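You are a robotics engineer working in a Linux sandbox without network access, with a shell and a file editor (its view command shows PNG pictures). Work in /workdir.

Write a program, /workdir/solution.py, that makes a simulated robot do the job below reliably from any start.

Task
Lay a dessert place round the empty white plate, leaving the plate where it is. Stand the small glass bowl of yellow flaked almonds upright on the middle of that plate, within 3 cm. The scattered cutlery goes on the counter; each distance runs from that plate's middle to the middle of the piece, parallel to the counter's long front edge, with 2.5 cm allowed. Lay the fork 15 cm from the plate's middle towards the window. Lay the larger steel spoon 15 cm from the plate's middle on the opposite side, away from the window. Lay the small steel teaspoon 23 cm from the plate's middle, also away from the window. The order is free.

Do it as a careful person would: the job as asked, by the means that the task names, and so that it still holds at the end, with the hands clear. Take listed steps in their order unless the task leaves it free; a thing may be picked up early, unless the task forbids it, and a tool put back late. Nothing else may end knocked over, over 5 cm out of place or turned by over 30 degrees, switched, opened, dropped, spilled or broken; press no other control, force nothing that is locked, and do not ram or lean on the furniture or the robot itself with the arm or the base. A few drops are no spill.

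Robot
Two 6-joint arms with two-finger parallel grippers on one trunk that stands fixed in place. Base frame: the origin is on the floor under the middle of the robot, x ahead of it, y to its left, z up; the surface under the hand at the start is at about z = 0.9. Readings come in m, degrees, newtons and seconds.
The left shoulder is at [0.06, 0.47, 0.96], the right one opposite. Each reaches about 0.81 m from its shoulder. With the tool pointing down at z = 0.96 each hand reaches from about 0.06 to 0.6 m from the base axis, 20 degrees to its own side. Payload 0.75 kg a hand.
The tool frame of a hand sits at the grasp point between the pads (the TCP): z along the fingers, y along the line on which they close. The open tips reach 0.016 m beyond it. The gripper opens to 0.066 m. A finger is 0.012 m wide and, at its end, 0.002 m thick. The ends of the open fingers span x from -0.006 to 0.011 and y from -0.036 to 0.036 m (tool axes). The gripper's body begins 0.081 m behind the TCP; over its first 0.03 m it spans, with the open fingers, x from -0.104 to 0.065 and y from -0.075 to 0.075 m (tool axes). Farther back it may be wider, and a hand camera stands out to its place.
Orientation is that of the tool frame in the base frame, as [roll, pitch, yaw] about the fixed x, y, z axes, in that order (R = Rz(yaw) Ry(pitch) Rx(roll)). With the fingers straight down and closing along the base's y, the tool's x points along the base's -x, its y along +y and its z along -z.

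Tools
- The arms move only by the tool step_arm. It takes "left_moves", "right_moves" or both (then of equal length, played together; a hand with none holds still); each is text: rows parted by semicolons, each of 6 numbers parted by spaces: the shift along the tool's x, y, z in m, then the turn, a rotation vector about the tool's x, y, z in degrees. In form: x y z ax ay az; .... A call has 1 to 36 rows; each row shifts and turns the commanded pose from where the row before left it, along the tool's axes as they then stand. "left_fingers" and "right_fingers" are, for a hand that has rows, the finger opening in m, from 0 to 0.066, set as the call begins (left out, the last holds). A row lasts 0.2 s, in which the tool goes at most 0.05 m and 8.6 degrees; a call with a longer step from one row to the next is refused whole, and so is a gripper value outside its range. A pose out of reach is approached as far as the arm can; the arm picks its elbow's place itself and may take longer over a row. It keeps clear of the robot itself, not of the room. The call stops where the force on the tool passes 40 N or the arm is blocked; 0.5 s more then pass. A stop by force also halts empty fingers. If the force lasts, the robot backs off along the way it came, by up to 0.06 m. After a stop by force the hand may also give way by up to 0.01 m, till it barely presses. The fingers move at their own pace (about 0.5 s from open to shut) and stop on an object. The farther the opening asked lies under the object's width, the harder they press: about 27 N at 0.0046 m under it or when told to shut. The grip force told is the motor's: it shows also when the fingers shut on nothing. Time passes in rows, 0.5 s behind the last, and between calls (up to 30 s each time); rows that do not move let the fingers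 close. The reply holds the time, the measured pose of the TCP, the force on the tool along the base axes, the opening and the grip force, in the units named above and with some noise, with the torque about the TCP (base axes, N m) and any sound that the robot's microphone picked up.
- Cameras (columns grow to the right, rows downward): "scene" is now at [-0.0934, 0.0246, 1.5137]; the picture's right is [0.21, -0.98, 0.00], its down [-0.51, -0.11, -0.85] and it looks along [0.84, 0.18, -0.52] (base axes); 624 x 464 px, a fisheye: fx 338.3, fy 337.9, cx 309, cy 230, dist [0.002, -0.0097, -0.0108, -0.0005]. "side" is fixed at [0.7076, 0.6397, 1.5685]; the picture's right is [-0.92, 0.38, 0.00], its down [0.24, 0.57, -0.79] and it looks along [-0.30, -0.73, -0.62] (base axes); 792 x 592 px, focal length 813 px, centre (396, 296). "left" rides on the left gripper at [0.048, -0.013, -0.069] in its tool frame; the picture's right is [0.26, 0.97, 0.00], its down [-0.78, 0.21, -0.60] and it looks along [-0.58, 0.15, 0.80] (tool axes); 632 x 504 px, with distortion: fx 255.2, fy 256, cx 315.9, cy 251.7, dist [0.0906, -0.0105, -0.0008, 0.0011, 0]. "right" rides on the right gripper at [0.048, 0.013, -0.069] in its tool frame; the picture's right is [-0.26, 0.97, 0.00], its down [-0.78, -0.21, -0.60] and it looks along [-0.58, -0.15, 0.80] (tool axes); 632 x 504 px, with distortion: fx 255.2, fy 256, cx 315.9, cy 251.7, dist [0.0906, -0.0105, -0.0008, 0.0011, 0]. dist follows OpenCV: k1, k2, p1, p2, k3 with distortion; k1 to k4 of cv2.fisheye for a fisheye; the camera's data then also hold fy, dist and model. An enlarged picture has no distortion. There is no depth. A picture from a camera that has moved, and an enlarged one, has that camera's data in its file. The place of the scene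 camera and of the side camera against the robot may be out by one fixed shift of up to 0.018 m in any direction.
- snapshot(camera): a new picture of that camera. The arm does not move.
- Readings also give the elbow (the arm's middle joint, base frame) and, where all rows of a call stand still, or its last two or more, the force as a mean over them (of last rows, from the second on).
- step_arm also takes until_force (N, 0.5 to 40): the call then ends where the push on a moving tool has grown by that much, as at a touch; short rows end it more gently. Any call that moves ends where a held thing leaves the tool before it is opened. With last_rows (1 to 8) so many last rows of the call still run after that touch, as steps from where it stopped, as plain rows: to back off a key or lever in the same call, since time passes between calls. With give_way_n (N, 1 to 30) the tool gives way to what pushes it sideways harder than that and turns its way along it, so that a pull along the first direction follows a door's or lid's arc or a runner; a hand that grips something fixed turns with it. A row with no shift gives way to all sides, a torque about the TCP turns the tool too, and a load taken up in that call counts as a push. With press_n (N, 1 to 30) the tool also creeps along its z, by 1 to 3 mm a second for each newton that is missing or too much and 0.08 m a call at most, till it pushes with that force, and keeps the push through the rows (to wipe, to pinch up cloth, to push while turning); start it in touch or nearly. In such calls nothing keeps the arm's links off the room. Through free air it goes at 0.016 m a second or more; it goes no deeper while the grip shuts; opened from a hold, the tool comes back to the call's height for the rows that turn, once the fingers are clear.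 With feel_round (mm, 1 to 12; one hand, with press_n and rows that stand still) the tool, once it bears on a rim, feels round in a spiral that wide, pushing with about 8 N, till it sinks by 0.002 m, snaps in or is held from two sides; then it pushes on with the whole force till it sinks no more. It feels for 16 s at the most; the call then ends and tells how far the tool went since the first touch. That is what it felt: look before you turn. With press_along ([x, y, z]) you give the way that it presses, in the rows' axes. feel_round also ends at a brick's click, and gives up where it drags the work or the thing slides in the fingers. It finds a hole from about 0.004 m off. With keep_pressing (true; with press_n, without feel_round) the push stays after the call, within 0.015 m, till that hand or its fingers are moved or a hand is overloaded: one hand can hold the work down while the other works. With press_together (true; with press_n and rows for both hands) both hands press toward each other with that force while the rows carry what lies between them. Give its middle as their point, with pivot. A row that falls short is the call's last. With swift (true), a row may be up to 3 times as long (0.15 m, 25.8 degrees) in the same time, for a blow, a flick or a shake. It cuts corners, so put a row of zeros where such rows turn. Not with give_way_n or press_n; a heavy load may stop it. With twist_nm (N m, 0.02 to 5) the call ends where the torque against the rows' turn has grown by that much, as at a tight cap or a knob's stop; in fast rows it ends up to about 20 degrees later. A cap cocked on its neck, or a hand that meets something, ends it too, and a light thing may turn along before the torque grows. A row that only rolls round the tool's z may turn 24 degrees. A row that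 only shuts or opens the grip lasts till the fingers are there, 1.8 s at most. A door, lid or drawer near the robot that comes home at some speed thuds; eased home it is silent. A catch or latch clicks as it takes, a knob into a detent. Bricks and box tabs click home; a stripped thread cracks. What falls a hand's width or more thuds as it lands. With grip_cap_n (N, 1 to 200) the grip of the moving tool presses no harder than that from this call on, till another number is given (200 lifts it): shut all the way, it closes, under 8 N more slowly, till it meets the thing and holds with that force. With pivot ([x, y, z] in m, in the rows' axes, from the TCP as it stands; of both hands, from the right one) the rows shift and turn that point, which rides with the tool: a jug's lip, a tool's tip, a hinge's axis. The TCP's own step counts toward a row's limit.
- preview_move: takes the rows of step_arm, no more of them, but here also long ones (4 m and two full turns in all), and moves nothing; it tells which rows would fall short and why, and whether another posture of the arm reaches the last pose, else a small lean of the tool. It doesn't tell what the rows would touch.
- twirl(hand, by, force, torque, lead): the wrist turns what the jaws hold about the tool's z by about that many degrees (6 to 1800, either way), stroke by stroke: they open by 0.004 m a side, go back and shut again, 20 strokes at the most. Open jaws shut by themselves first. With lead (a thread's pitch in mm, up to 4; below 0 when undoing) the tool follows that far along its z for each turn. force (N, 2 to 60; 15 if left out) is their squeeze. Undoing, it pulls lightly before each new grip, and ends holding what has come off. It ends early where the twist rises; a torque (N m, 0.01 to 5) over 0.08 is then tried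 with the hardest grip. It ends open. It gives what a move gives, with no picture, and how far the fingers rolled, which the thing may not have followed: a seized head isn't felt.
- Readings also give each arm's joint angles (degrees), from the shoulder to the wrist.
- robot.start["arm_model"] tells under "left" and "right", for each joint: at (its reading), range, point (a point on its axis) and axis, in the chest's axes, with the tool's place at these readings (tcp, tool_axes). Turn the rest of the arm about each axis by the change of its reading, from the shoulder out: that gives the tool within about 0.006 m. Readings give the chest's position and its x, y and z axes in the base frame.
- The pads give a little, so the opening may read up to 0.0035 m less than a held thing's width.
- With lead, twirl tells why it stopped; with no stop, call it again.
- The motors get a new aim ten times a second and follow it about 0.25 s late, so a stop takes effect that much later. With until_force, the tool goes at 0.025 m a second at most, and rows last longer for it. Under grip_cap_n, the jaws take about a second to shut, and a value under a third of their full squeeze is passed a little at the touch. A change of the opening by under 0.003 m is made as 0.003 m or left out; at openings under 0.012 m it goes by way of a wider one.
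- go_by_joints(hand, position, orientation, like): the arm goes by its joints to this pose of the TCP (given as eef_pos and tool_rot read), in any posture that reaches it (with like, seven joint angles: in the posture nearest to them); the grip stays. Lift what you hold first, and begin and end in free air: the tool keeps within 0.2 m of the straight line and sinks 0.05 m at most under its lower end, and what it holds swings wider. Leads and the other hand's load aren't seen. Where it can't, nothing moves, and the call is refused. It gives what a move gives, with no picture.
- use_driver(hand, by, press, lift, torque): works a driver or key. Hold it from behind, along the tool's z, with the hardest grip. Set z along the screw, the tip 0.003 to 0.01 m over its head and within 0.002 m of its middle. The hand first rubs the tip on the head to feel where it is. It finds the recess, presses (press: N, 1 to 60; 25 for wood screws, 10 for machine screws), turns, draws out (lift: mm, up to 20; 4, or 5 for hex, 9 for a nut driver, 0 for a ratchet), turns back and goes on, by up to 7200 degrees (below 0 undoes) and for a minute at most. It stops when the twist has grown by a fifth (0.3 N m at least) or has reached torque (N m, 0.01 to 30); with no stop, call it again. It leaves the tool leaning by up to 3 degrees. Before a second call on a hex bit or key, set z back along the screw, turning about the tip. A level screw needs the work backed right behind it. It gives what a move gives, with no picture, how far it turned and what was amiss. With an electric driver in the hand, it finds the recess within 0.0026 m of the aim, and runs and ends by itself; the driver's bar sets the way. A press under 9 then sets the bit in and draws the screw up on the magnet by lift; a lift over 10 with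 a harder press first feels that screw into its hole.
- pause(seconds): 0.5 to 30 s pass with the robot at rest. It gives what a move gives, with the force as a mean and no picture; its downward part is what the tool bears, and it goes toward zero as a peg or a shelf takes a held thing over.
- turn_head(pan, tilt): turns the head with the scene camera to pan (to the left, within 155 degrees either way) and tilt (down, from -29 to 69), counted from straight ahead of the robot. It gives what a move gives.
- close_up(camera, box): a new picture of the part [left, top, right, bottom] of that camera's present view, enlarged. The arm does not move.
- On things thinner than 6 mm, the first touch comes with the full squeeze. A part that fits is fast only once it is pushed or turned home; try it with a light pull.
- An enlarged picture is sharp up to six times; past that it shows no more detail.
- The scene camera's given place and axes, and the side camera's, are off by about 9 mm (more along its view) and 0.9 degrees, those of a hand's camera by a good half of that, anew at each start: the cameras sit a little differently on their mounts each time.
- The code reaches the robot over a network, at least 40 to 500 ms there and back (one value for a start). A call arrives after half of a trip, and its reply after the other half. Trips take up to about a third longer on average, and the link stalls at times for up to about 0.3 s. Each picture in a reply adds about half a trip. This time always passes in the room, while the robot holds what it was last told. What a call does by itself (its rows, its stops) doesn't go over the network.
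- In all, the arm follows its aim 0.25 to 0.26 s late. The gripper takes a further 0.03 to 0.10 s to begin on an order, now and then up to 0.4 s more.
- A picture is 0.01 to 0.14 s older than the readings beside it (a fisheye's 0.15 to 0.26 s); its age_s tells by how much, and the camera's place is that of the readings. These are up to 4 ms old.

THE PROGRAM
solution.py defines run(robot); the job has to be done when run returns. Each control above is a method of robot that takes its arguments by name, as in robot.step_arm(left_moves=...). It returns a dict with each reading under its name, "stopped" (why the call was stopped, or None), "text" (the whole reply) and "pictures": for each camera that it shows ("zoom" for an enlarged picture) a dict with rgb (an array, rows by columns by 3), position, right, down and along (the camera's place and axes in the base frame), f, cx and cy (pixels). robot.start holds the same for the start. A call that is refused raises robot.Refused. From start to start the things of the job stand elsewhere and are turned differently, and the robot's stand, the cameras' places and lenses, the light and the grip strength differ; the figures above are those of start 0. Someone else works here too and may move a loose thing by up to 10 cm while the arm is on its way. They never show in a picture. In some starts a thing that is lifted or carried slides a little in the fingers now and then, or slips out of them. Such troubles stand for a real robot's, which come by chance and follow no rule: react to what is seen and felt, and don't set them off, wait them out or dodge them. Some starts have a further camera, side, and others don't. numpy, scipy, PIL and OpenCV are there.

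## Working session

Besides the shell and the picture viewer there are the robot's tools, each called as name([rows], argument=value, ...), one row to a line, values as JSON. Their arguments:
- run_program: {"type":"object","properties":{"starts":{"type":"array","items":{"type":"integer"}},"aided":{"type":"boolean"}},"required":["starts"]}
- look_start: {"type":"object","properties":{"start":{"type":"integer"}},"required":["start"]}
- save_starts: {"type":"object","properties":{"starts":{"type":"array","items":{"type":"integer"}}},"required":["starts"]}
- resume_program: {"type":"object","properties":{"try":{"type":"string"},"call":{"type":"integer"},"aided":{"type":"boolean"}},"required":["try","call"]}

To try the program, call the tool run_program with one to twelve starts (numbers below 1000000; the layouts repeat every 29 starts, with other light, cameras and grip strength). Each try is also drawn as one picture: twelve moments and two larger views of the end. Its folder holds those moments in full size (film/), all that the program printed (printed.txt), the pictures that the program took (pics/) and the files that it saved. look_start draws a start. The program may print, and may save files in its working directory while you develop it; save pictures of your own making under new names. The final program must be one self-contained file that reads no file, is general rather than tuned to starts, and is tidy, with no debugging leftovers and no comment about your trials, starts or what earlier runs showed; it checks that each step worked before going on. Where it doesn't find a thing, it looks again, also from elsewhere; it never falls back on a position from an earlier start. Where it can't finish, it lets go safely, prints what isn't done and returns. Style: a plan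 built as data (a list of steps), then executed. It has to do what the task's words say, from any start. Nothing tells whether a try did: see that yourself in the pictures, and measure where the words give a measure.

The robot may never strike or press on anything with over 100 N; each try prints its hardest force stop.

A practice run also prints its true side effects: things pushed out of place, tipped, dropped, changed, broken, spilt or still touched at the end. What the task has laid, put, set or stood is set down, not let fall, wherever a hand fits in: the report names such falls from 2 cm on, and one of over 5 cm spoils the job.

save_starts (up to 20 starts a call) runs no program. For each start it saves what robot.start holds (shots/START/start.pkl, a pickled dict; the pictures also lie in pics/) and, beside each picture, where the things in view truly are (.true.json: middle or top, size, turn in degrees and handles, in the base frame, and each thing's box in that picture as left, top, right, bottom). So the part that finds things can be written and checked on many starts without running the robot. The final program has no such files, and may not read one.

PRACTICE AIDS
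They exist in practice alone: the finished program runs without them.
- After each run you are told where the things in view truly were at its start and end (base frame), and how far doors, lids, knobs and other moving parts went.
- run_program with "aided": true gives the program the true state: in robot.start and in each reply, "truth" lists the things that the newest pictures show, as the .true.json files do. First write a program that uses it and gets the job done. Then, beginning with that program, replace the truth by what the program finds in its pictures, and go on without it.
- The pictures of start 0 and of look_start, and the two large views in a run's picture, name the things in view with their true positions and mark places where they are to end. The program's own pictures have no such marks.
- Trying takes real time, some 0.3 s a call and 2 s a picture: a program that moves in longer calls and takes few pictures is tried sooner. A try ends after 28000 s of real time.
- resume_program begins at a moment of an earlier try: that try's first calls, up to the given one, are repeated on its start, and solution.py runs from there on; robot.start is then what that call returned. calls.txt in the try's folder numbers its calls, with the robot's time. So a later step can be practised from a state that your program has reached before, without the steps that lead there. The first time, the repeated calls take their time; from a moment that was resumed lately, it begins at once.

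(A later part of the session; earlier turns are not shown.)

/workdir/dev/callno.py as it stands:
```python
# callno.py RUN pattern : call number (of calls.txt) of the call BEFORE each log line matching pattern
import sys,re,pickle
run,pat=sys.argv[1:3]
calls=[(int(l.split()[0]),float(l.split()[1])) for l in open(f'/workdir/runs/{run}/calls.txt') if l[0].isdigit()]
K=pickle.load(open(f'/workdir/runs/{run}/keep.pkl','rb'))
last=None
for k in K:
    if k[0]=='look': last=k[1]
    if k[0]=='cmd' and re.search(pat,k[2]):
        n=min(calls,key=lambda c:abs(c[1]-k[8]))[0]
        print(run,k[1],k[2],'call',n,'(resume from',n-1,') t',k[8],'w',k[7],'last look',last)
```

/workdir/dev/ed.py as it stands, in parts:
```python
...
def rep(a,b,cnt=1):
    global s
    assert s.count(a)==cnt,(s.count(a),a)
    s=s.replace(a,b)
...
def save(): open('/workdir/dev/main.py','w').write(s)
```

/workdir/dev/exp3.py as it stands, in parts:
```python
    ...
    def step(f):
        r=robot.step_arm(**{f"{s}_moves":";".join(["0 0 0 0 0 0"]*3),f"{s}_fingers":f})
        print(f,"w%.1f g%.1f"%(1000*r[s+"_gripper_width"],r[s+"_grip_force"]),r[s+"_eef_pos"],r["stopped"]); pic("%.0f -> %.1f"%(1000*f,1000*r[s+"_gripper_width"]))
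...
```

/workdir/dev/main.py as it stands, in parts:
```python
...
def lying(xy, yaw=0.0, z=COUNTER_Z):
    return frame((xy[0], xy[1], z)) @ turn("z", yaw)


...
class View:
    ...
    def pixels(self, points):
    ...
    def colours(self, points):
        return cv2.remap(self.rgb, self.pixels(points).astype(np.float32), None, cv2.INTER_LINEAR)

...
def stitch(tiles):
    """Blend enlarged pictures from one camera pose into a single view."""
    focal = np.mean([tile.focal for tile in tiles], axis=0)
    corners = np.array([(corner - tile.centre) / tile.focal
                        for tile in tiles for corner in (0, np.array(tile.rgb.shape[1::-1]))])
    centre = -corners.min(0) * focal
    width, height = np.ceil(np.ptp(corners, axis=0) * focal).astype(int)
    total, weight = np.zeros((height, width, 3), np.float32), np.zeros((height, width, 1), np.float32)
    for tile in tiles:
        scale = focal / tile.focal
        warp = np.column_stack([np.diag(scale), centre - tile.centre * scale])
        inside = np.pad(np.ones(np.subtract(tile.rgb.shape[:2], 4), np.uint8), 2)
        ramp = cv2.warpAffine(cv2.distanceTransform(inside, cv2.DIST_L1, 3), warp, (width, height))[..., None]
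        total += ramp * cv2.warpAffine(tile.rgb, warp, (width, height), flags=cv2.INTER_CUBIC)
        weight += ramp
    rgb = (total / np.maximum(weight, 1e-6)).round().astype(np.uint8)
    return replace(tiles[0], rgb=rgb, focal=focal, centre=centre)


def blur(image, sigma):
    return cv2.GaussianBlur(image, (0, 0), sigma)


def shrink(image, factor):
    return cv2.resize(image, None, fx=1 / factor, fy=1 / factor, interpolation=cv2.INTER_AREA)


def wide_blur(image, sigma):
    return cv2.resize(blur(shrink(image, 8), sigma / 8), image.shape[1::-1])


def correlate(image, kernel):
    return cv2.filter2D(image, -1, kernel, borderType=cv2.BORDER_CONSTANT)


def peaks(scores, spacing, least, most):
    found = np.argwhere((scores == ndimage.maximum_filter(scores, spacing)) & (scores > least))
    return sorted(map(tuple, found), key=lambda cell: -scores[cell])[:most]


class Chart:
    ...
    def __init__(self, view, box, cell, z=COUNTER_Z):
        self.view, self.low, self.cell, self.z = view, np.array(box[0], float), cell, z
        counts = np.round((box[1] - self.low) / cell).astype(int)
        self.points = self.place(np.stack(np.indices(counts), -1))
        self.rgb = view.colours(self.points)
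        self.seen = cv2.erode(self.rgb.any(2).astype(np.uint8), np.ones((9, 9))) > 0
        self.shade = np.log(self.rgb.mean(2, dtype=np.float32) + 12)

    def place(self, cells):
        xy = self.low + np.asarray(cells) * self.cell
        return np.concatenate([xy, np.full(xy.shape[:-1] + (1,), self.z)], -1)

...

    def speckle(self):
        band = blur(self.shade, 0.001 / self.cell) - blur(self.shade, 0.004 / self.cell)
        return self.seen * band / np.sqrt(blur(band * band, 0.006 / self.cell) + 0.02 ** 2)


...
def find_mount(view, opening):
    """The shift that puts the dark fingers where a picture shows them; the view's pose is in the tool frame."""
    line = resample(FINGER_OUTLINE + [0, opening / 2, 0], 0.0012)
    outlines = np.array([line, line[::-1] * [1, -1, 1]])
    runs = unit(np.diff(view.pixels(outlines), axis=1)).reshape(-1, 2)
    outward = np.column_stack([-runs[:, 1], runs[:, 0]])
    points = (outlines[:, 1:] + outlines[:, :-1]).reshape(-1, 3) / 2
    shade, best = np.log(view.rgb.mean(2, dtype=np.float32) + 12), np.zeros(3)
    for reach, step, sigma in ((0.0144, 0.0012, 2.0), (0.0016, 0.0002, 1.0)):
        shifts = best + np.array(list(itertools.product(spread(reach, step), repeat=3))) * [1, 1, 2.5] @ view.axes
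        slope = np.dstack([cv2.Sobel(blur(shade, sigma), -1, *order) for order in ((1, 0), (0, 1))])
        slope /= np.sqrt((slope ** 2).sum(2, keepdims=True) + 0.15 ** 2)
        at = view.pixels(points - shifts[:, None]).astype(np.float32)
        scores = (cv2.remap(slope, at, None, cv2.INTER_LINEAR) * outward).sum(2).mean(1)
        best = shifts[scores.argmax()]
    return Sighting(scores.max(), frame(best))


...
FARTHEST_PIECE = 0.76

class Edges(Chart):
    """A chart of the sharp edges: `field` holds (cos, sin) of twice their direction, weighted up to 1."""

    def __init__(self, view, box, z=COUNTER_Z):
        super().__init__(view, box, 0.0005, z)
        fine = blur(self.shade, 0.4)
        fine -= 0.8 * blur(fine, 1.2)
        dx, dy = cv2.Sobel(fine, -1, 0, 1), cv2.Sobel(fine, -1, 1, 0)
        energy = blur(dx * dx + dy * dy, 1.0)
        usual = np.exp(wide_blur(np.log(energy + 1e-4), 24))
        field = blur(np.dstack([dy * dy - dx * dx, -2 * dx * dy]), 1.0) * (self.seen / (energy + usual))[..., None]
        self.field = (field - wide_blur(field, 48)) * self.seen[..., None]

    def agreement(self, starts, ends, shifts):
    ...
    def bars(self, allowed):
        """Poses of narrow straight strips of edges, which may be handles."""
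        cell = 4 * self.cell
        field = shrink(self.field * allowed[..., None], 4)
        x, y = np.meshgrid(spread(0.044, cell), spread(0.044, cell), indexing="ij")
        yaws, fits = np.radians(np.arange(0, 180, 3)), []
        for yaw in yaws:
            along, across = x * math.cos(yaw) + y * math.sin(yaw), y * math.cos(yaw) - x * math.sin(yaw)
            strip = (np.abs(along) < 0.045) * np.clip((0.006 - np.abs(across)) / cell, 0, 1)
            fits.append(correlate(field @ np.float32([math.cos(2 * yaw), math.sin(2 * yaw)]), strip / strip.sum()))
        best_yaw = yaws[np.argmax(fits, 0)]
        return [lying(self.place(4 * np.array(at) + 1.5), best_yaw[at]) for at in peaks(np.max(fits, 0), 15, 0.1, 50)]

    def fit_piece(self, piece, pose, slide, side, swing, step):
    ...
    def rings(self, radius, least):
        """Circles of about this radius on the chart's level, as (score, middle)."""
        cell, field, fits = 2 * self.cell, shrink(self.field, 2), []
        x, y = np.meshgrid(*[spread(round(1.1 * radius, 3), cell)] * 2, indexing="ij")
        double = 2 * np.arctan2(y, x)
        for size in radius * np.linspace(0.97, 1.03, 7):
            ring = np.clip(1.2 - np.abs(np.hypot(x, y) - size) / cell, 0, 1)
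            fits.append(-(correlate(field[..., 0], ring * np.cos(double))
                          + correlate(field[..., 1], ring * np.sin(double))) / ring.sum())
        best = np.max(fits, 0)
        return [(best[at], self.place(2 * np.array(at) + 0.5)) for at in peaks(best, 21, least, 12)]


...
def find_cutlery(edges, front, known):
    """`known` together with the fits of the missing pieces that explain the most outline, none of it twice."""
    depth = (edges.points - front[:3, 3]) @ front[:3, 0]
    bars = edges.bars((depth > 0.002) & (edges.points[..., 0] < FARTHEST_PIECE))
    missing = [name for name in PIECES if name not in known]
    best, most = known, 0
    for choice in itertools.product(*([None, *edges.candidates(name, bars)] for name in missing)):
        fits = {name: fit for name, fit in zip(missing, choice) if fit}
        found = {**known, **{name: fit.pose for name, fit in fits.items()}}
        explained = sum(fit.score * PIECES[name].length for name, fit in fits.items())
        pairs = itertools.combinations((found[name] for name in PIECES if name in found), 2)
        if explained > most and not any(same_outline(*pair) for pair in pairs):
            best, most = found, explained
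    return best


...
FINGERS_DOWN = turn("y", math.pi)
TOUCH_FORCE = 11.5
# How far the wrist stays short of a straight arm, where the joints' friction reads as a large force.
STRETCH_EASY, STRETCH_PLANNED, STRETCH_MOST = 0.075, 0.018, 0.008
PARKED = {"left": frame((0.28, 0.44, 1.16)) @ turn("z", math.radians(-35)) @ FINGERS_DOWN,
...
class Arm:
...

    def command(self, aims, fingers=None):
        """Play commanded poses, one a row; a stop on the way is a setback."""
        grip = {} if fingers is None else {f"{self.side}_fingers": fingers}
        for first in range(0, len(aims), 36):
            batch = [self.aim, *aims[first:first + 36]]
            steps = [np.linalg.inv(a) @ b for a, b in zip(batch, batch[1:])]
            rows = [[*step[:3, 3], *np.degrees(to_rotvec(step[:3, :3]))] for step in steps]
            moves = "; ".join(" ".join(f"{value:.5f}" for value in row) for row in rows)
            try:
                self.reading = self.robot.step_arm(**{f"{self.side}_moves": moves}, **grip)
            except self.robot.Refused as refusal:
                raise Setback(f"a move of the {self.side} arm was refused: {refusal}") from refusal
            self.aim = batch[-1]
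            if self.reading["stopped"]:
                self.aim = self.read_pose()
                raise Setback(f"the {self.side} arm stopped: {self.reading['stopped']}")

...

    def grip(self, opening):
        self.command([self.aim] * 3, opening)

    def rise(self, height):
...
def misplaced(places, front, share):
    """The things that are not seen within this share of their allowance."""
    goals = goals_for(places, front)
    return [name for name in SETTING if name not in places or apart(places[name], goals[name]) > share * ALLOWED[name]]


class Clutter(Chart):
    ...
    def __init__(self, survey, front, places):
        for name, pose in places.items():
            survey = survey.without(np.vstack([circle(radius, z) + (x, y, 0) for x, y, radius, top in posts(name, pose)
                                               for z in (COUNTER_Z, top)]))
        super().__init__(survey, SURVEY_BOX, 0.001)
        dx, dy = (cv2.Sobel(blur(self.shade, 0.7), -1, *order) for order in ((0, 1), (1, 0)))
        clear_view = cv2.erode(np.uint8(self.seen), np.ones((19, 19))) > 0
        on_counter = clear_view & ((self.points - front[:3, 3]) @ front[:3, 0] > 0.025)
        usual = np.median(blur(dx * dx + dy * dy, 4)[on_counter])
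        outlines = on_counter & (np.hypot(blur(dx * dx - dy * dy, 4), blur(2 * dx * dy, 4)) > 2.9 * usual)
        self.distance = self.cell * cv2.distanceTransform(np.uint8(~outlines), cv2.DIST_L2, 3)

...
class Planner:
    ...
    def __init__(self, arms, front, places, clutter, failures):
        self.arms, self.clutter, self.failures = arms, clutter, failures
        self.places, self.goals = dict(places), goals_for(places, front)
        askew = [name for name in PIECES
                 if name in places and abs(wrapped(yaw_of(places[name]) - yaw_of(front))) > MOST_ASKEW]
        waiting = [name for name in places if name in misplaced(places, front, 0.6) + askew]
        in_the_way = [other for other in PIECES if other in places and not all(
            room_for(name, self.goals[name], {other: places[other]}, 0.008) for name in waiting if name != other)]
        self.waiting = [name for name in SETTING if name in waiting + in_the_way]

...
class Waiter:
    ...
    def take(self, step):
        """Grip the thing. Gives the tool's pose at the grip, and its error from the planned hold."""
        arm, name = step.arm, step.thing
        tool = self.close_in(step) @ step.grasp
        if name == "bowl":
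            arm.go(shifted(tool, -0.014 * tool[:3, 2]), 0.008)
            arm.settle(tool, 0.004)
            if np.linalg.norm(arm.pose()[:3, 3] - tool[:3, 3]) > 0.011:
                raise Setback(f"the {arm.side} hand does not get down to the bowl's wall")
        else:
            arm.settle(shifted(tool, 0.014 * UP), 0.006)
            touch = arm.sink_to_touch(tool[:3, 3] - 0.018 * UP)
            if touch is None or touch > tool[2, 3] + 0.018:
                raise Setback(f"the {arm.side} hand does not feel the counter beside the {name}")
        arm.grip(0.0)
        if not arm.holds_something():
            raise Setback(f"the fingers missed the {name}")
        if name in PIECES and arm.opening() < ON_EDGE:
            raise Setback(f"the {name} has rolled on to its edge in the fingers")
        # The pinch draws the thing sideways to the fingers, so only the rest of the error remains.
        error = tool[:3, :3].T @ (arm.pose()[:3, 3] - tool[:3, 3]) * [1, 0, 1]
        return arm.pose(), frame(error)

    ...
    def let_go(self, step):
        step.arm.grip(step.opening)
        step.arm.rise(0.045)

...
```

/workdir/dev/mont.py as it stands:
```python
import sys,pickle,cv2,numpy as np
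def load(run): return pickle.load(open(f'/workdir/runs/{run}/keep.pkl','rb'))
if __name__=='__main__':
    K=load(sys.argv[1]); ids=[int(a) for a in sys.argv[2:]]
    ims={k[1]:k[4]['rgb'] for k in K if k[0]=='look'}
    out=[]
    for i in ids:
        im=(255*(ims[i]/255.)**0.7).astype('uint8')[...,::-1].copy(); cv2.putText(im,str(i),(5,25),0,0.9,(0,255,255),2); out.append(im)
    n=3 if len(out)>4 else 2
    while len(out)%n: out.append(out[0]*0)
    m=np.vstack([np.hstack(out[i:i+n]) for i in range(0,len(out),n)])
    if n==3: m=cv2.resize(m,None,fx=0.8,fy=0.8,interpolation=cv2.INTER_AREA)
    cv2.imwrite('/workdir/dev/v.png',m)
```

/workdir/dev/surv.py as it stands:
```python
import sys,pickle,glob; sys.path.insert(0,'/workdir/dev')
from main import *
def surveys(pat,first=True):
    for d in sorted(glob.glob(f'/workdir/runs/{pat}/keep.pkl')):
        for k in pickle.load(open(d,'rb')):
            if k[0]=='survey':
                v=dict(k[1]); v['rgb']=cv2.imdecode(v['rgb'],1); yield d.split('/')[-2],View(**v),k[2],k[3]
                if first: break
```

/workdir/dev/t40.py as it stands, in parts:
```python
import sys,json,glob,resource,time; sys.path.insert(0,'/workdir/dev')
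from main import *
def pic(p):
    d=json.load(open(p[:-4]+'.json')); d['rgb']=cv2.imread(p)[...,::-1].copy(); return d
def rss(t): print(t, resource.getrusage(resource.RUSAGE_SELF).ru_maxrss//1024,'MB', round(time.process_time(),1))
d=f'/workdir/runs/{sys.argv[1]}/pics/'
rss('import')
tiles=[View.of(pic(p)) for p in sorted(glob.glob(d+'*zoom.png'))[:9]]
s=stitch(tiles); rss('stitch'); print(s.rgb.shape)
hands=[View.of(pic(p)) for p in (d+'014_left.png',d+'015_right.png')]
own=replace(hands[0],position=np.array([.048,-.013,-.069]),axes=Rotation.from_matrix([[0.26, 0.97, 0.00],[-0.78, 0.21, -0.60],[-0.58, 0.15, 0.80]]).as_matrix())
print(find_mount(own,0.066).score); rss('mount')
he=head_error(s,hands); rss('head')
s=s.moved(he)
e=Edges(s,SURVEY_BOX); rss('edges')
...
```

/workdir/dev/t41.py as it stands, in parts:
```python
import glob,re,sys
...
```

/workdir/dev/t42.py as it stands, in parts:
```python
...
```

```bash
cd /workdir/dev; cat ed.py; cat mk.sh; cat > e1.py <<'E'
from ed import *
rep('''    total, weight = np.zeros((height, width, 3), np.float32), np.zeros((height, width, 1), np.float32)
    for tile in tiles:
        scale = focal / tile.focal
        warp = np.column_stack([np.diag(scale), centre - tile.centre * scale])
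        inside = np.pad(np.ones(np.subtract(tile.rgb.shape[:2], 4), np.uint8), 2)
        ramp = cv2.warpAffine(cv2.distanceTransform(inside, cv2.DIST_L1, 3), warp, (width, height))[..., None]
        total += ramp * cv2.warpAffine(tile.rgb, warp, (width, height), flags=cv2.INTER_CUBIC)
        weight += ramp
    rgb = (total / np.maximum(weight, 1e-6)).round().astype(np.uint8)
''','''    rgb, weight = np.zeros((height, width, 3), np.uint8), np.zeros((height, width), np.float32)
    for tile in tiles:
        scale = focal / tile.focal
        warp = np.column_stack([np.diag(scale), centre - tile.centre * scale])
        inside = np.pad(np.ones(np.subtract(tile.rgb.shape[:2], 4), np.uint8), 2)
        ramp = cv2.warpAffine(cv2.distanceTransform(inside, cv2.DIST_L1, 3), warp, (width, height))
        rgb = cv2.blendLinear(rgb, cv2.warpAffine(tile.rgb, warp, (width, height), flags=cv2.INTER_CUBIC), weight, ramp)
        weight += ramp
''')
rep('''        counts = np.round((box[1] - self.low) / cell).astype(int)
        self.points = self.place(np.stack(np.indices(counts), -1))
        self.rgb = view.colours(self.points)
        self.seen = cv2.erode(self.rgb.any(2).astype(np.uint8), np.ones((9, 9))) > 0
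        self.shade = np.log(self.rgb.mean(2, dtype=np.float32) + 12)
''','''        counts = np.round((box[1] - self.low) / cell).astype(int)
        self.x, self.y = np.ix_(*(low + cell * np.arange(count) for low, count in zip(self.low, counts)))
        rgb = np.vstack([view.colours(np.dstack(np.broadcast_arrays(strip, self.y, z)))
                         for strip in np.array_split(self.x, 16)])
        self.seen = cv2.erode(rgb.any(2).astype(np.uint8), np.ones((9, 9))) > 0
        self.shade = np.log(rgb.mean(2, dtype=np.float32) + 12)
''')
rep('''    def speckle(self):
''','''    def behind(self, front, depth):
        """The cells that lie more than this depth behind the counter's front edge."""
        return (self.x - front[0, 3]) * front[0, 0] - depth > (front[1, 3] - self.y) * front[1, 0]

    def speckle(self):
''')
rep('''    depth = (edges.points - front[:3, 3]) @ front[:3, 0]
    bars = edges.bars((depth > 0.002) & (edges.points[..., 0] < FARTHEST_PIECE))
''','''    bars = edges.bars(edges.behind(front, 0.002) & (edges.x < FARTHEST_PIECE))
''')
rep('''clear_view & ((self.points - front[:3, 3]) @ front[:3, 0] > 0.025)''','''clear_view & self.behind(front, 0.025)''')
rep('''        fine = blur(self.shade, 0.4)
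        fine -= 0.8 * blur(fine, 1.2)
        dx, dy = cv2.Sobel(fine, -1, 0, 1), cv2.Sobel(fine, -1, 1, 0)
        energy = blur(dx * dx + dy * dy, 1.0)
        usual = np.exp(wide_blur(np.log(energy + 1e-4), 24))
        field = blur(np.dstack([dy * dy - dx * dx, -2 * dx * dy]), 1.0) * (self.seen / (energy + usual))[..., None]
        self.field = (field - wide_blur(field, 48)) * self.seen[..., None]
''','''        self.field, energy = edge_directions(self.shade)
        usual = np.exp(wide_blur(np.log(energy + 1e-4), 24))
        self.field *= (self.seen / (energy + usual))[..., None]
        self.field -= wide_blur(self.field, 48)
        self.field *= self.seen[..., None]
''')
rep('''class Edges(Chart):
''','''def edge_directions(shade):
    """For the finest detail of a picture: (cos, sin) of twice its direction times its energy, and that energy."""
    fine = blur(shade, 0.4)
    fine -= 0.8 * blur(fine, 1.2)
    dx, dy = cv2.Sobel(fine, -1, 0, 1), cv2.Sobel(fine, -1, 1, 0)
    return np.dstack([blur(dy * dy - dx * dx, 1.0), blur(-2 * dx * dy, 1.0)]), blur(dx * dx + dy * dy, 1.0)


class Edges(Chart):
''')
save()
E
PYTHONPATH=. python3 e1.py; grep -n "\.points\|\.rgb" main.py; python3 t40.py 016_start32
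```

```text
s=open('/workdir/dev/main.py').read()
def rep(a,b,cnt=1):
    global s
    assert s.count(a)==cnt,(s.count(a),a)
    s=s.replace(a,b)
def between(a,b,new):
    global s
    i=s.index(a); j=s.index(b,i) if b else len(s); s=s[:i]+new+s[j:]
def save(): open('/workdir/dev/main.py','w').write(s)
#!/bin/bash
cd /workdir
if [ "$1" = d ]; then cat dev/main.py dev/debug.py > solution.py; else cp dev/main.py solution.py; fi
python3 -m py_compile solution.py && rm -rf __pycache__
201:        return cv2.remap(self.rgb, self.pixels(points).astype(np.float32), None, cv2.INTER_LINEAR)
206:        return replace(self, rgb=cv2.fillConvexPoly(self.rgb.copy(), outline, 0))
213:                        for tile in tiles for corner in (0, np.array(tile.rgb.shape[1::-1]))])
220:        inside = np.pad(np.ones(np.subtract(tile.rgb.shape[:2], 4), np.uint8), 2)
222:        rgb = cv2.blendLinear(rgb, cv2.warpAffine(tile.rgb, warp, (width, height), flags=cv2.INTER_CUBIC), weight, ramp)
312:    shade, best = np.log(view.rgb.mean(2, dtype=np.float32) + 12), np.zeros(3)
758:        clear = view if bowl is None else replace(view, rgb=view.moved(change).without(placed(bowl, BOWL_BODY)).rgb)
import 91 MB 0.6
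stitch 176 MB 1.2
(1198, 2991, 3)
0.9814323392503222
mount 324 MB 1.5
head 324 MB 2.6
edges 324 MB 3.0
front 324 MB 3.3
things 368 MB 14.6
{'plate': array([0.548, 0.263]), 'bowl': array([ 0.684, -0.108]), 'fork': array([0.353, 0.291]), 'spoon': array([0.316, 0.041]), 'teaspoon': array([ 0.493, -0.233])}
```

```bash
cd /workdir/dev; cat > e1.py <<'E'
from ed import *
rep('''        at = view.pixels(points - shifts[:, None]).astype(np.float32)
        scores''','''        at = np.vstack([np.float32(view.pixels(points - some[:, None])) for some in np.array_split(shifts, 16)])
        scores''')
rep('''        yaws, fits = np.radians(np.arange(0, 180, 3)), []
        for yaw in yaws:
''','''        best, best_yaw = np.zeros((2, *field.shape[:2]))
        for yaw in np.radians(np.arange(0, 180, 3)):
''')
rep('''            fits.append(correlate(field @ np.float32([math.cos(2 * yaw), math.sin(2 * yaw)]), strip / strip.sum()))
        best_yaw = yaws[np.argmax(fits, 0)]
        return [lying(self.place(4 * np.array(at) + 1.5), best_yaw[at]) for at in peaks(np.max(fits, 0), 15, 0.1, 50)]
''','''            fit = correlate(field @ np.float32([math.cos(2 * yaw), math.sin(2 * yaw)]), strip / strip.sum())
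            best, best_yaw = np.maximum(fit, best), np.where(fit > best, yaw, best_yaw)
        return [lying(self.place(4 * np.array(at) + 1.5), best_yaw[at]) for at in peaks(best, 15, 0.1, 50)]
''')
save()
E
PYTHONPATH=. python3 e1.py; python3 t40.py 016_start32; cat t38.py
```

```text
import 92 MB 0.6
stitch 176 MB 1.3
(1198, 2991, 3)
0.9814323392503222
mount 189 MB 1.5
head 189 MB 2.8
edges 264 MB 3.4
front 264 MB 3.8
things 313 MB 17.4
{'plate': array([0.548, 0.263]), 'bowl': array([ 0.684, -0.108]), 'fork': array([0.353, 0.291]), 'spoon': array([0.316, 0.041]), 'teaspoon': array([ 0.493, -0.233])}
from surv import *
import time
for pat in sys.argv[1:]:
    last=None
    for n,v,pl,fr in surveys(pat,False):
        if last is not None and apart(pl['spoon'],last)<0.004: continue
        last=pl['spoon']; t=time.time(); f=find_things(v,SURVEY_BOX,fr,{})
        print(n,{k:(round(1000*apart(p,pl[k]),1),round(np.degrees(p[2,1]))) for k,p in f.items()},'%.1fs'%(time.time()-t))
```

```bash
cd /workdir/dev; cat > e1.py <<'E'
from ed import *
rep('''        cell, field, fits = 2 * self.cell, shrink(self.field, 2), []
''','''        cell, field, best = 2 * self.cell, shrink(self.field, 2), 0
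''')
rep('''            fits.append(-(correlate(field[..., 0], ring * np.cos(double))
                          + correlate(field[..., 1], ring * np.sin(double))) / ring.sum())
        best = np.max(fits, 0)
''','''            fit = correlate(field[..., 0], ring * np.cos(double)) + correlate(field[..., 1], ring * np.sin(double))
            best = np.maximum(best, fit / -float(ring.sum()))
''')
rep('''    def command(self, aims, fingers=None):
        """Play commanded poses, one a row; a stop on the way is a setback."""
        grip = {} if fingers is None else {f"{self.side}_fingers": fingers}
''','''    def command(self, aims, fingers=None, **grip):
        """Play commanded poses, one a row; a stop on the way is a setback."""
        if fingers is not None:
            grip[f"{self.side}_fingers"] = fingers
''')
rep('''    def grip(self, opening):
        self.command([self.aim] * 3, opening)
''','''    def grip(self, squeeze):
        self.command([self.aim] * 6, 0.0, grip_cap_n=squeeze)

    def release(self, opening):
        self.command([self.aim] * 3, opening, grip_cap_n=FULL_SQUEEZE)
''')
rep("        arm.grip(0.0)\n","        arm.grip(GENTLE_SQUEEZE if name == \"bowl\" else FULL_SQUEEZE)\n")
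rep("        step.arm.grip(step.opening)\n","        step.arm.release(step.opening)\n")
rep("TOUCH_FORCE = 11.5\n","TOUCH_FORCE = 11.5\nGENTLE_SQUEEZE, FULL_SQUEEZE = 12, 200\n")
rep("misplaced(places, front, 0.6)","misplaced(places, front, 0.8)")
save()
E
PYTHONPATH=. python3 e1.py; python3 t40.py 016_start32; ./mk.sh d; cat exp3.py | head -60; python3 callno.py 016_start36 'grip<take' | head -3
```

```text
import 91 MB 0.6
stitch 175 MB 1.2
(1198, 2991, 3)
0.9814323392503222
mount 188 MB 1.5
head 188 MB 2.7
edges 263 MB 3.2
front 263 MB 3.6
things 265 MB 15.0
{'plate': array([0.548, 0.263]), 'bowl': array([ 0.684, -0.108]), 'fork': array([0.353, 0.291]), 'spoon': array([0.316, 0.041]), 'teaspoon': array([ 0.493, -0.233])}
import numpy as np, cv2
SIDE="left"
def run(robot):
    s=SIDE; pics=[]
    def pic(tag):
        p=robot.close_up(camera=s,box=[195,90,435,330])["pictures"]["zoom"]["rgb"]; p=cv2.resize(p,(420,420),interpolation=cv2.INTER_AREA)
        p=(255*(p/255.)**0.7).astype('uint8'); cv2.putText(p,tag,(5,25),0,0.8,(255,255,0),2); pics.append(p)
    def step(f):
        r=robot.step_arm(**{f"{s}_moves":";".join(["0 0 0 0 0 0"]*3),f"{s}_fingers":f})
        print(f,"w%.1f g%.1f"%(1000*r[s+"_gripper_width"],r[s+"_grip_force"]),r[s+"_eef_pos"],r["stopped"]); pic("%.0f -> %.1f"%(1000*f,1000*r[s+"_gripper_width"]))
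    pic("start")
    for f in (0.022,0.016,0.012,0.006,0.0): step(f)
    cv2.imwrite("m.png",np.vstack([np.hstack(pics[:3]),np.hstack(pics[3:6])])[...,::-1])
016_start36 right grip<take<transfer<execute call 25 (resume from 24 ) t 38.1 w 0.0036 last look 6
016_start36 left grip<take<transfer<execute call 90 (resume from 89 ) t 110.5 w 0.0031 last look 11
016_start36 left grip<take<transfer<execute call 147 (resume from 146 ) t 170.1 w 0.0068 last look 16
```

run_program(starts=[36,32,40])

```text
start 36: the program ran to its end; ended at 335 s after 295 calls; force stops 0; side effects: none; picture: runs/017_start36/film.png
truly, at the start (base frame, m): smoked glass bowl middle [0.689, -0.308, 0.926], turned -90.0 degrees; side plate middle [0.542, 0.036, 0.91], turned -90.0 degrees; fork middle [0.275, -0.057, 0.911], turned -75.0 degrees; kitchen counter top [0.685, -0.5, 0.9], turned -90.0 degrees; spoon middle [0.414, -0.182, 0.909], turned 70.0 degrees; teaspoon middle [0.441, -0.359, 0.907], turned -30.0 degrees; whisk middle [0.575, -0.83, 0.927], turned 86.0 degrees; wooden spoon middle [0.517, -1.07, 0.908], turned 92.0 degrees
truly, at the end (base frame, m): smoked glass bowl middle [0.552, 0.044, 0.933], turned -14.0 degrees; side plate middle [0.542, 0.036, 0.91], turned -90.0 degrees; fork middle [0.541, 0.183, 0.911], turned -1.0 degrees; kitchen counter top [0.685, -0.5, 0.9], turned -90.0 degrees; spoon middle [0.545, -0.113, 0.909], turned 1.0 degrees; teaspoon middle [0.542, -0.193, 0.907], turned 1.0 degrees; window handle middle [0.524, 0.679, 1.447], turned to 0.0 degrees (shut 0.0, open 90.0); top counter drawer middle [0.482, -0.5, 0.771], slid to 0.0 (shut 0.0, open 0.475); banana middle [0.65, 0.52, 0.919], turned 0.0 degrees
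truly, parts that move: window handle turns from 0 (shut) to 90 (open) degrees: 0 at the start, 0 to 0 on the way, 0 at the end; top counter drawer slides from 0 (shut) to 475 (open) mm: 0 at the start, 0 to 0 on the way, 0 at the end; baking cupboard door turns from 0 (shut) to 108 (open) degrees: 0 at the start, 0 to 0 on the way, 0 at the end
bowl: right hand, to x 0.547, y 0.039
fork: left hand, to x 0.546, y 0.189
spoon: right hand, to x 0.548, y -0.111
setback: the right arm stopped: stopped in row 2 (right hand): the held thing left the tool; the commanded pose is now the measured one
spoon: right hand, to x 0.547, y -0.111
teaspoon: right hand, to x 0.548, y -0.191
done: the place is laid

start 32: the program ran to its end; ended at 424 s after 359 calls; force stops 0; side effects: none; picture: runs/017_start32/film.png
truly, at the start (base frame, m): smoked glass bowl middle [0.689, -0.109, 0.926], turned -90.0 degrees; side plate middle [0.548, 0.263, 0.91], turned -90.0 degrees; fork middle [0.354, 0.292, 0.911], turned -75.0 degrees; kitchen counter top [0.685, -0.3, 0.9], turned -90.0 degrees; spoon middle [0.317, 0.036, 0.909], turned 70.0 degrees; teaspoon middle [0.497, -0.237, 0.907], turned -30.0 degrees; whisk middle [0.575, -0.63, 0.927], turned 86.0 degrees; wooden spoon middle [0.517, -0.87, 0.908], turned 92.0 degrees; hob heat dial middle [0.668, -0.88, 0.937], turned to 210.0 degrees (shut 210.0, open 0.0); fluted glass bowl middle [0.7, -0.475, 0.928], turned -83.0 degrees
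truly, at the end (base frame, m): smoked glass bowl middle [0.55, 0.259, 0.933], turned -54.0 degrees; side plate middle [0.548, 0.263, 0.91], turned -90.0 degrees; fork middle [0.547, 0.413, 0.911], turned 0.0 degrees; kitchen counter top [0.685, -0.3, 0.9], turned -90.0 degrees; spoon middle [0.547, 0.112, 0.909], turned -1.0 degrees; teaspoon middle [0.55, 0.033, 0.907], turned 0.0 degrees; whisk middle [0.575, -0.63, 0.927], turned 86.0 degrees
truly, parts that move: hob heat dial turns from 210 (shut) to 0 (open) degrees: 210 at the start, 210 to 210 on the way, 210 at the end; baking cupboard door turns from 0 (shut) to 108 (open) degrees: 0 at the start, 0 to 0 on the way, 0 at the end; top counter drawer slides from 0 (shut) to 475 (open) mm: 0 at the start, 0 to 0 on the way, 0 at the end
fork: left hand, to x 0.552, y 0.413
spoon: left hand, to x 0.549, y 0.113
teaspoon: right hand, to x 0.410, y -0.105
teaspoon: left hand, to x 0.548, y 0.033
bowl: right hand, to x 0.375, y 0.140
bowl: left hand, to x 0.550, y 0.263
done: the place is laid

start 40: the program ran to its end; ended at 361 s after 246 calls; force stops 0; side effects: none; picture: runs/017_start40/film.png
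truly, at the start (base frame, m): smoked glass bowl middle [0.689, -0.208, 0.926], turned -90.0 degrees; side plate middle [0.517, -0.04, 0.91], turned -90.0 degrees; fork middle [0.351, 0.249, 0.911], turned -75.0 degrees; kitchen counter top [0.685, -0.4, 0.9], turned -90.0 degrees; spoon middle [0.341, -0.05, 0.909], turned 70.0 degrees; teaspoon middle [0.338, -0.315, 0.907], turned -30.0 degrees; top counter drawer middle [0.482, -0.4, 0.771], slid to 0.0 (shut 0.0, open 0.475)
truly, at the end (base frame, m): smoked glass bowl middle [0.527, -0.033, 0.933], turned -48.0 degrees; side plate middle [0.517, -0.04, 0.91], turned -90.0 degrees; fork middle [0.519, 0.11, 0.911], turned 0.0 degrees; kitchen counter top [0.685, -0.4, 0.9], turned -90.0 degrees; spoon middle [0.519, -0.188, 0.909], turned 0.0 degrees; teaspoon middle [0.517, -0.268, 0.907], turned 0.0 degrees; top counter drawer middle [0.482, -0.4, 0.771], slid to 0.0 (shut 0.0, open 0.475); fluted glass bowl middle [0.659, -0.443, 0.928], turned -90.0 degrees
truly, parts that move: top counter drawer slides from 0 (shut) to 475 (open) mm: 0 at the start, 0 to 0 on the way, 0 at the end; baking cupboard door turns from 0 (shut) to 108 (open) degrees: 0 at the start, 0 to 0 on the way, 0 at the end; second counter drawer slides from 0 (shut) to 475 (open) mm: 0 at the start, 0 to 0 on the way, 0 at the end
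bowl: right hand, to x 0.519, y -0.039
fork: left hand, to x 0.520, y 0.111
spoon: right hand, to x 0.519, y -0.189
teaspoon: right hand, to x 0.519, y -0.269
done: the place is laid
```

```bash
cd /workdir; python3 dev/t41.py '017*'; python3 dev/t42.py '017*'; grep -v "^   MOUNT" runs/017_start36/log.txt | cut -c1-230 | sed -n 18,52p; python3 dev/mont.py 017_start36 6 7
```

```text
017_start32 
017_start36 spoon+4s w7.0->0.0 g26; [the right arm stopped: stopped in r]
017_start40 
017_start32 r c n53 e[12  6]=13 r | l P FAILED e[ 0 -4]=4 r
017_start36 r P n37 e[9 8]=12 r
017_start40 r P FAILED e[7 8]=11 r
t38 r n6 grip<take<transfer<execute aim [ 678.  -262.7  953.3] lag [-1.4 -1.3 -7.7] rotlag [-1.3  0.6 -0. ] true [ 676.2 -261.2  948.4] rot [-15.8 -39.6  36.2] w3.9 g13 F[-8.9 -4.3  0.5] 
   TAKEN bowl error [-1.4 -1.   1.6] dz -0.1 rot [-0.1 -0.1  0.2] w3.9
t39 r n3 nudge<rise<transfer<execute aim [ 678.  -262.7  985.3] lag [ -2.1  -1.3 -39.9] rotlag [-2.3  3.5  0. ] true [ 675.5 -261.2  948.2] rot [-15.8 -39.3  36.3] w3.9 g14 F[ 3.   0.6 -9.5] 
t40 r n3 nudge<rise<transfer<execute aim [ 678.  -262.7 1017.5] lag [ -0.6  -0.7 -43.1] rotlag [-2.3  3.4 -0.4] true [ 677.  -260.6  977.2] rot [-16.  -42.   35.2] w3.9 g13 F[ -0.8  -2.1 -10.3] 
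t41 r n2 follow<carry<transfer<execute aim [ 675.7 -258.9 1017.5] lag [ -0.2  -1.5 -41. ] rotlag [-2.2  3.3 -0.5] true [ 675.1 -257.6  979.3] rot [-15.8 -42.   35.8] w3.9 g13 F[ -0.2  -2.1 -11.1] 
t42 r n2 follow<carry<transfer<execute aim [ 668.8 -247.1 1015.6] lag [  1.   -0.9 -35.7] rotlag [-2.   2.5 -0.4] true [ 669.4 -245.2  982.7] rot [-15.1 -42.3  38. ] w3.9 g13 F[29.6 15.2 -0.8] 
t43 r n2 follow<carry<transfer<execute aim [ 657.4 -230.9 1010.5] lag [  2.5  -1.4 -35.7] rotlag [-2.1  2.4 -0.3] true [ 659.5 -229.5  977.6] rot [-13.9 -41.   41.7] w3.9 g13 F[23.9 11.6 -3.5] 
t44 r n2 follow<carry<transfer<execute aim [ 643.  -208.6 1010.8] lag [  1.4  -2.2 -37.8] rotlag [-2.4  2.9 -0.6] true [ 644.  -208.   975.8] rot [-12.6 -39.5  45.6] w3.9 g13 F[10.2  5.9 -7. ] 
t45 r n2 follow<carry<transfer<execute aim [ 628.8 -182.4 1013.1] lag [  1.5  -2.3 -39.7] rotlag [-2.4  2.9 -0.5] true [ 629.9 -181.9  976.2] rot [-10.5 -39.6  50.9] w3.9 g13 F[16.5  9.7 -4.9] 
t46 r n2 follow<carry<transfer<execute aim [ 611.8 -154.  1015.5] lag [ -0.1  -2.2 -41.3] rotlag [-3.   3.  -0.5] true [ 611.3 -153.4  977. ] rot [ -8.9 -38.9  56.7] w3.9 g13 F[ -0.9  -1.4 -10.6] 
t47 r n2 follow<carry<transfer<execute aim [ 595.5 -124.3 1021. ] lag [  1.2  -2.9 -39.2] rotlag [-3.2  2.6 -0.5] true [ 596.3 -124.4  984.6] rot [ -6.5 -39.5  62.2] w3.9 g13 F[ -4.   -3.7 -11.2] 
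t48 r n2 follow<carry<transfer<execute aim [ 576.1  -93.3 1021.1] lag [  1.6  -3.1 -33.1] rotlag [-2.7  2.2 -0.6] true [577.3 -93.6 990.8] rot [ -3.7 -40.4  67.8] w3.9 g13 F[-9.  -8.6 -9.2] 
t48 r n2 follow<carry<transfer<execute aim [ 557.8  -63.2 1015.5] lag [  0.8  -4.7 -23. ] rotlag [-2.2  1.4 -0.5] true [558.2 -65.1 995.3] rot [ -1.6 -41.5  73.9] w3.9 g13 F[-15.3 -13.5  -7.9] 
t49 r n2 follow<carry<transfer<execute aim [ 541.7  -33.5 1005.6] lag [ -0.8  -4.6 -14.4] rotlag [-2.   0.6 -0.6] true [540.5 -35.3 994. ] rot [  0.1 -42.4  79.1] w3.9 g13 F[-22.4 -20.8  -6.6] 
t50 r n2 follow<carry<transfer<execute aim [528.  -8. 997.] lag [  0.2  -4.9 -15.1] rotlag [-2.   0.7 -0.6] true [527.8 -10.1 984.7] rot [  2.5 -43.   84. ] w3.9 g14 F[-22.1 -23.1  -8.8] 
t51 r n2 follow<carry<transfer<execute aim [514.1  14.  997.5] lag [  0.   -4.9 -17.4] rotlag [-2.2  1.  -0.4] true [513.7  11.9 982.9] rot [  4.4 -44.   88.1] w3.9 g12 F[-21.  -21.9  -6.3] 
t52 r n2 follow<carry<transfer<execute aim [504.1  30.8 999.2] lag [ -1.2  -3.7 -17.1] rotlag [-2.3  0.9 -0.3] true [502.5  29.9 984.9] rot [  5.3 -45.7  91.1] w3.9 g13 F[-16.9 -18.4  -4.8] 
t54 r n2 follow<carry<transfer<execute aim [498.8  40.5 998.4] lag [ -0.   -4.8 -18.4] rotlag [-2.4  0.7 -0.7] true [498.4  38.5 982.8] rot [  6.  -46.4  92.6] w3.9 g13 F[-21.2 -23.4  -6.1] 
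t54 r n2 follow<carry<transfer<execute aim [495.3  45.5 999.1] lag [  0.9  -4.2 -18.1] rotlag [-2.1  0.8 -0.7] true [495.8  44.1 983.8] rot [  6.9 -47.   93.4] w3.9 g14 F[-22.5 -25.1  -8.4] 
   PLATESHIFT [-0.8 -0.7  0. ]
   LOOK #7 put<transfer<execute<lay_place n37 shift [-0.9  1.9 12.3] turn [ 5.   0.1 -0.8] true [495.3  43.2 993.3]  0.2s
t56 r n1 nudge<sink_to_touch<put<transfer aim [494.7  45.3 996.1] lag [  1.4  -2.7 -14.3] rotlag [-1.8  0.6 -0.7] true [495.2  44.5 994.1] rot [  7.7 -46.7  91.7] w3.9 g13 F[1.2 0.7 4.1] 
t56 r n1 nudge<sink_to_touch<put<transfer aim [494.2  44.4 993.1] lag [  1.4  -2.7 -17.1] rotlag [-2.   0.6 -0.4] true [494.7  43.6 988.3] rot [  7.7 -46.5  92. ] w3.9 g13 F[8.  9.4 5.3] 
t57 r n1 nudge<sink_to_touch<put<transfer aim [493.9  43.9 990.1] lag [  1.4  -2.5 -17.9] rotlag [-2.1  0.7 -0.5] true [494.4  43.3 984.5] rot [  7.6 -46.4  92. ] w3.9 g13 F[7.9 8.4 5.3] 
t58 r n1 nudge<sink_to_touch<put<transfer aim [493.8  43.6 987.1] lag [  1.2  -2.5 -19.2] rotlag [-2.1  0.7 -0.5] true [494.1  43.  980.2] rot [  7.6 -46.4  92. ] w3.9 g13 F[ 9.  10.2  4.4] 
t59 r n1 nudge<sink_to_touch<put<transfer aim [493.8  43.5 984.1] lag [  1.   -2.8 -19.6] rotlag [-2.2  0.7 -0.6] true [493.9  42.6 976.8] rot [  7.5 -46.3  92. ] w3.9 g13 F[8.8 9.8 5.5] 
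t60 r n1 nudge<sink_to_touch<put<transfer aim [493.9  43.5 981.1] lag [  0.5  -2.9 -19.5] rotlag [-2.3  0.7 -0.4] true [493.5  42.5 973.9] rot [  7.6 -46.2  92.1] w3.9 g13 F[7.7 8.5 5.1] 
t60 r n1 nudge<sink_to_touch<put<transfer aim [494.3  43.6 978.1] lag [  0.   -3.1 -18.6] rotlag [-2.1  0.7 -0.5] true [493.4  42.4 971.8] rot [  7.6 -46.4  92. ] w3.9 g13 F[8.9 9.6 5.6] 
t61 r n1 nudge<sink_to_touch<put<transfer aim [494.6  43.8 975.1] lag [  0.1  -2.5 -15.3] rotlag [-2.   0.5 -0.4] true [493.8  43.2 972.1] rot [  7.6 -46.6  92.1] w3.9 g13 F[3.2 5.5 4. ] 
t62 r n1 nudge<sink_to_touch<put<transfer aim [494.8  43.5 972.1] lag [  0.5  -1.6 -12.4] rotlag [-1.7  0.3 -0.4] true [494.4  43.8 972. ] rot [  7.6 -47.   92. ] w3.9 g13 F[4.9 5.7 7.3] 
t63 r n1 nudge<sink_to_touch<put<transfer aim [494.7  43.  969.1] lag [  0.3  -1.5 -11.5] rotlag [-1.7  0.3 -0.3] true [494.1  43.4 969.9] rot [  7.7 -47.   92.1] w3.9 g13 F[4.7 5.8 5.4] 
t63 r n1 nudge<sink_to_touch<put<transfer aim [494.7  42.7 966.1] lag [ -0.5  -1.8 -14.7] rotlag [-2.   0.4 -0.3] true [493.3  42.8 963.7] rot [  7.6 -46.7  92.1] w3.9 g13 F[6.5 6.6 5.7] 
t64 r n1 nudge<sink_to_touch<put<transfer aim [495.1  42.6 963.1] lag [ -0.8  -1.6 -12.8] rotlag [-1.8  0.3 -0.3] true [493.4  42.9 962.6] rot [  7.6 -46.9  92.1] w3.9 g13 F[4.7 7.6 5.1] 
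t65 r n1 nudge<sink_to_touch<put<transfer aim [495.5  42.5 960.1] lag [ -0.9  -1.2 -10.6] rotlag [-1.7  0.2 -0.3] true [493.7  43.2 961.8] rot [  7.6 -47.1  92.1] w3.9 g13 F[3.5 5.4 5.9] 
t66 r n1 nudge<sink_to_touch<put<transfer aim [495.7  42.3 957.1] lag [ -1.6  -1.6 -11. ] rotlag [-1.7  0.3 -0.2] true [493.2  42.6 958.4] rot [  7.7 -47.   92.1] w3.9 g13 F[3.1 4.4 5.8] 
```

View /workdir/dev/v.png

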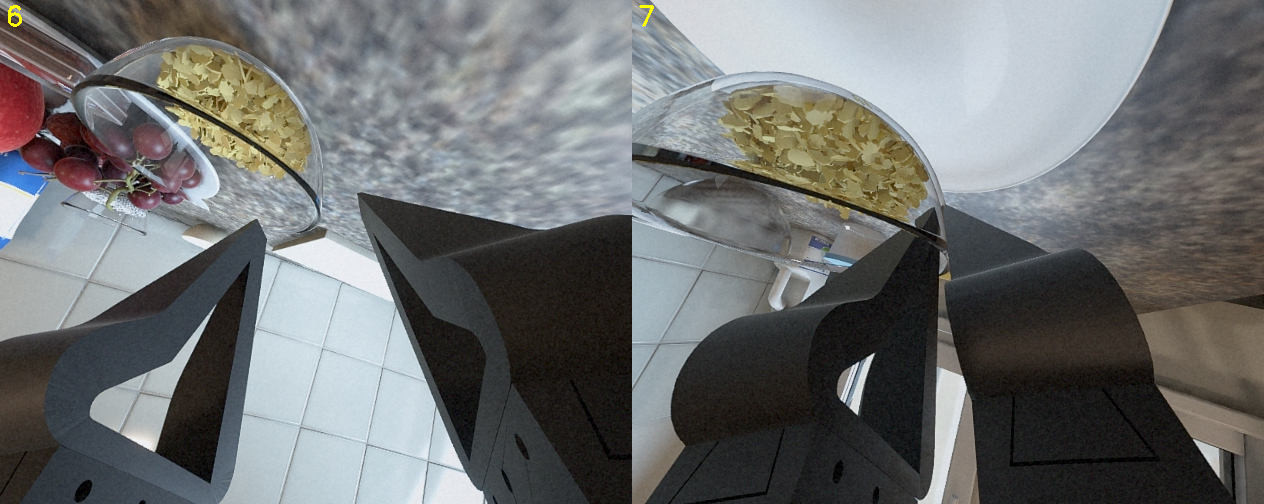

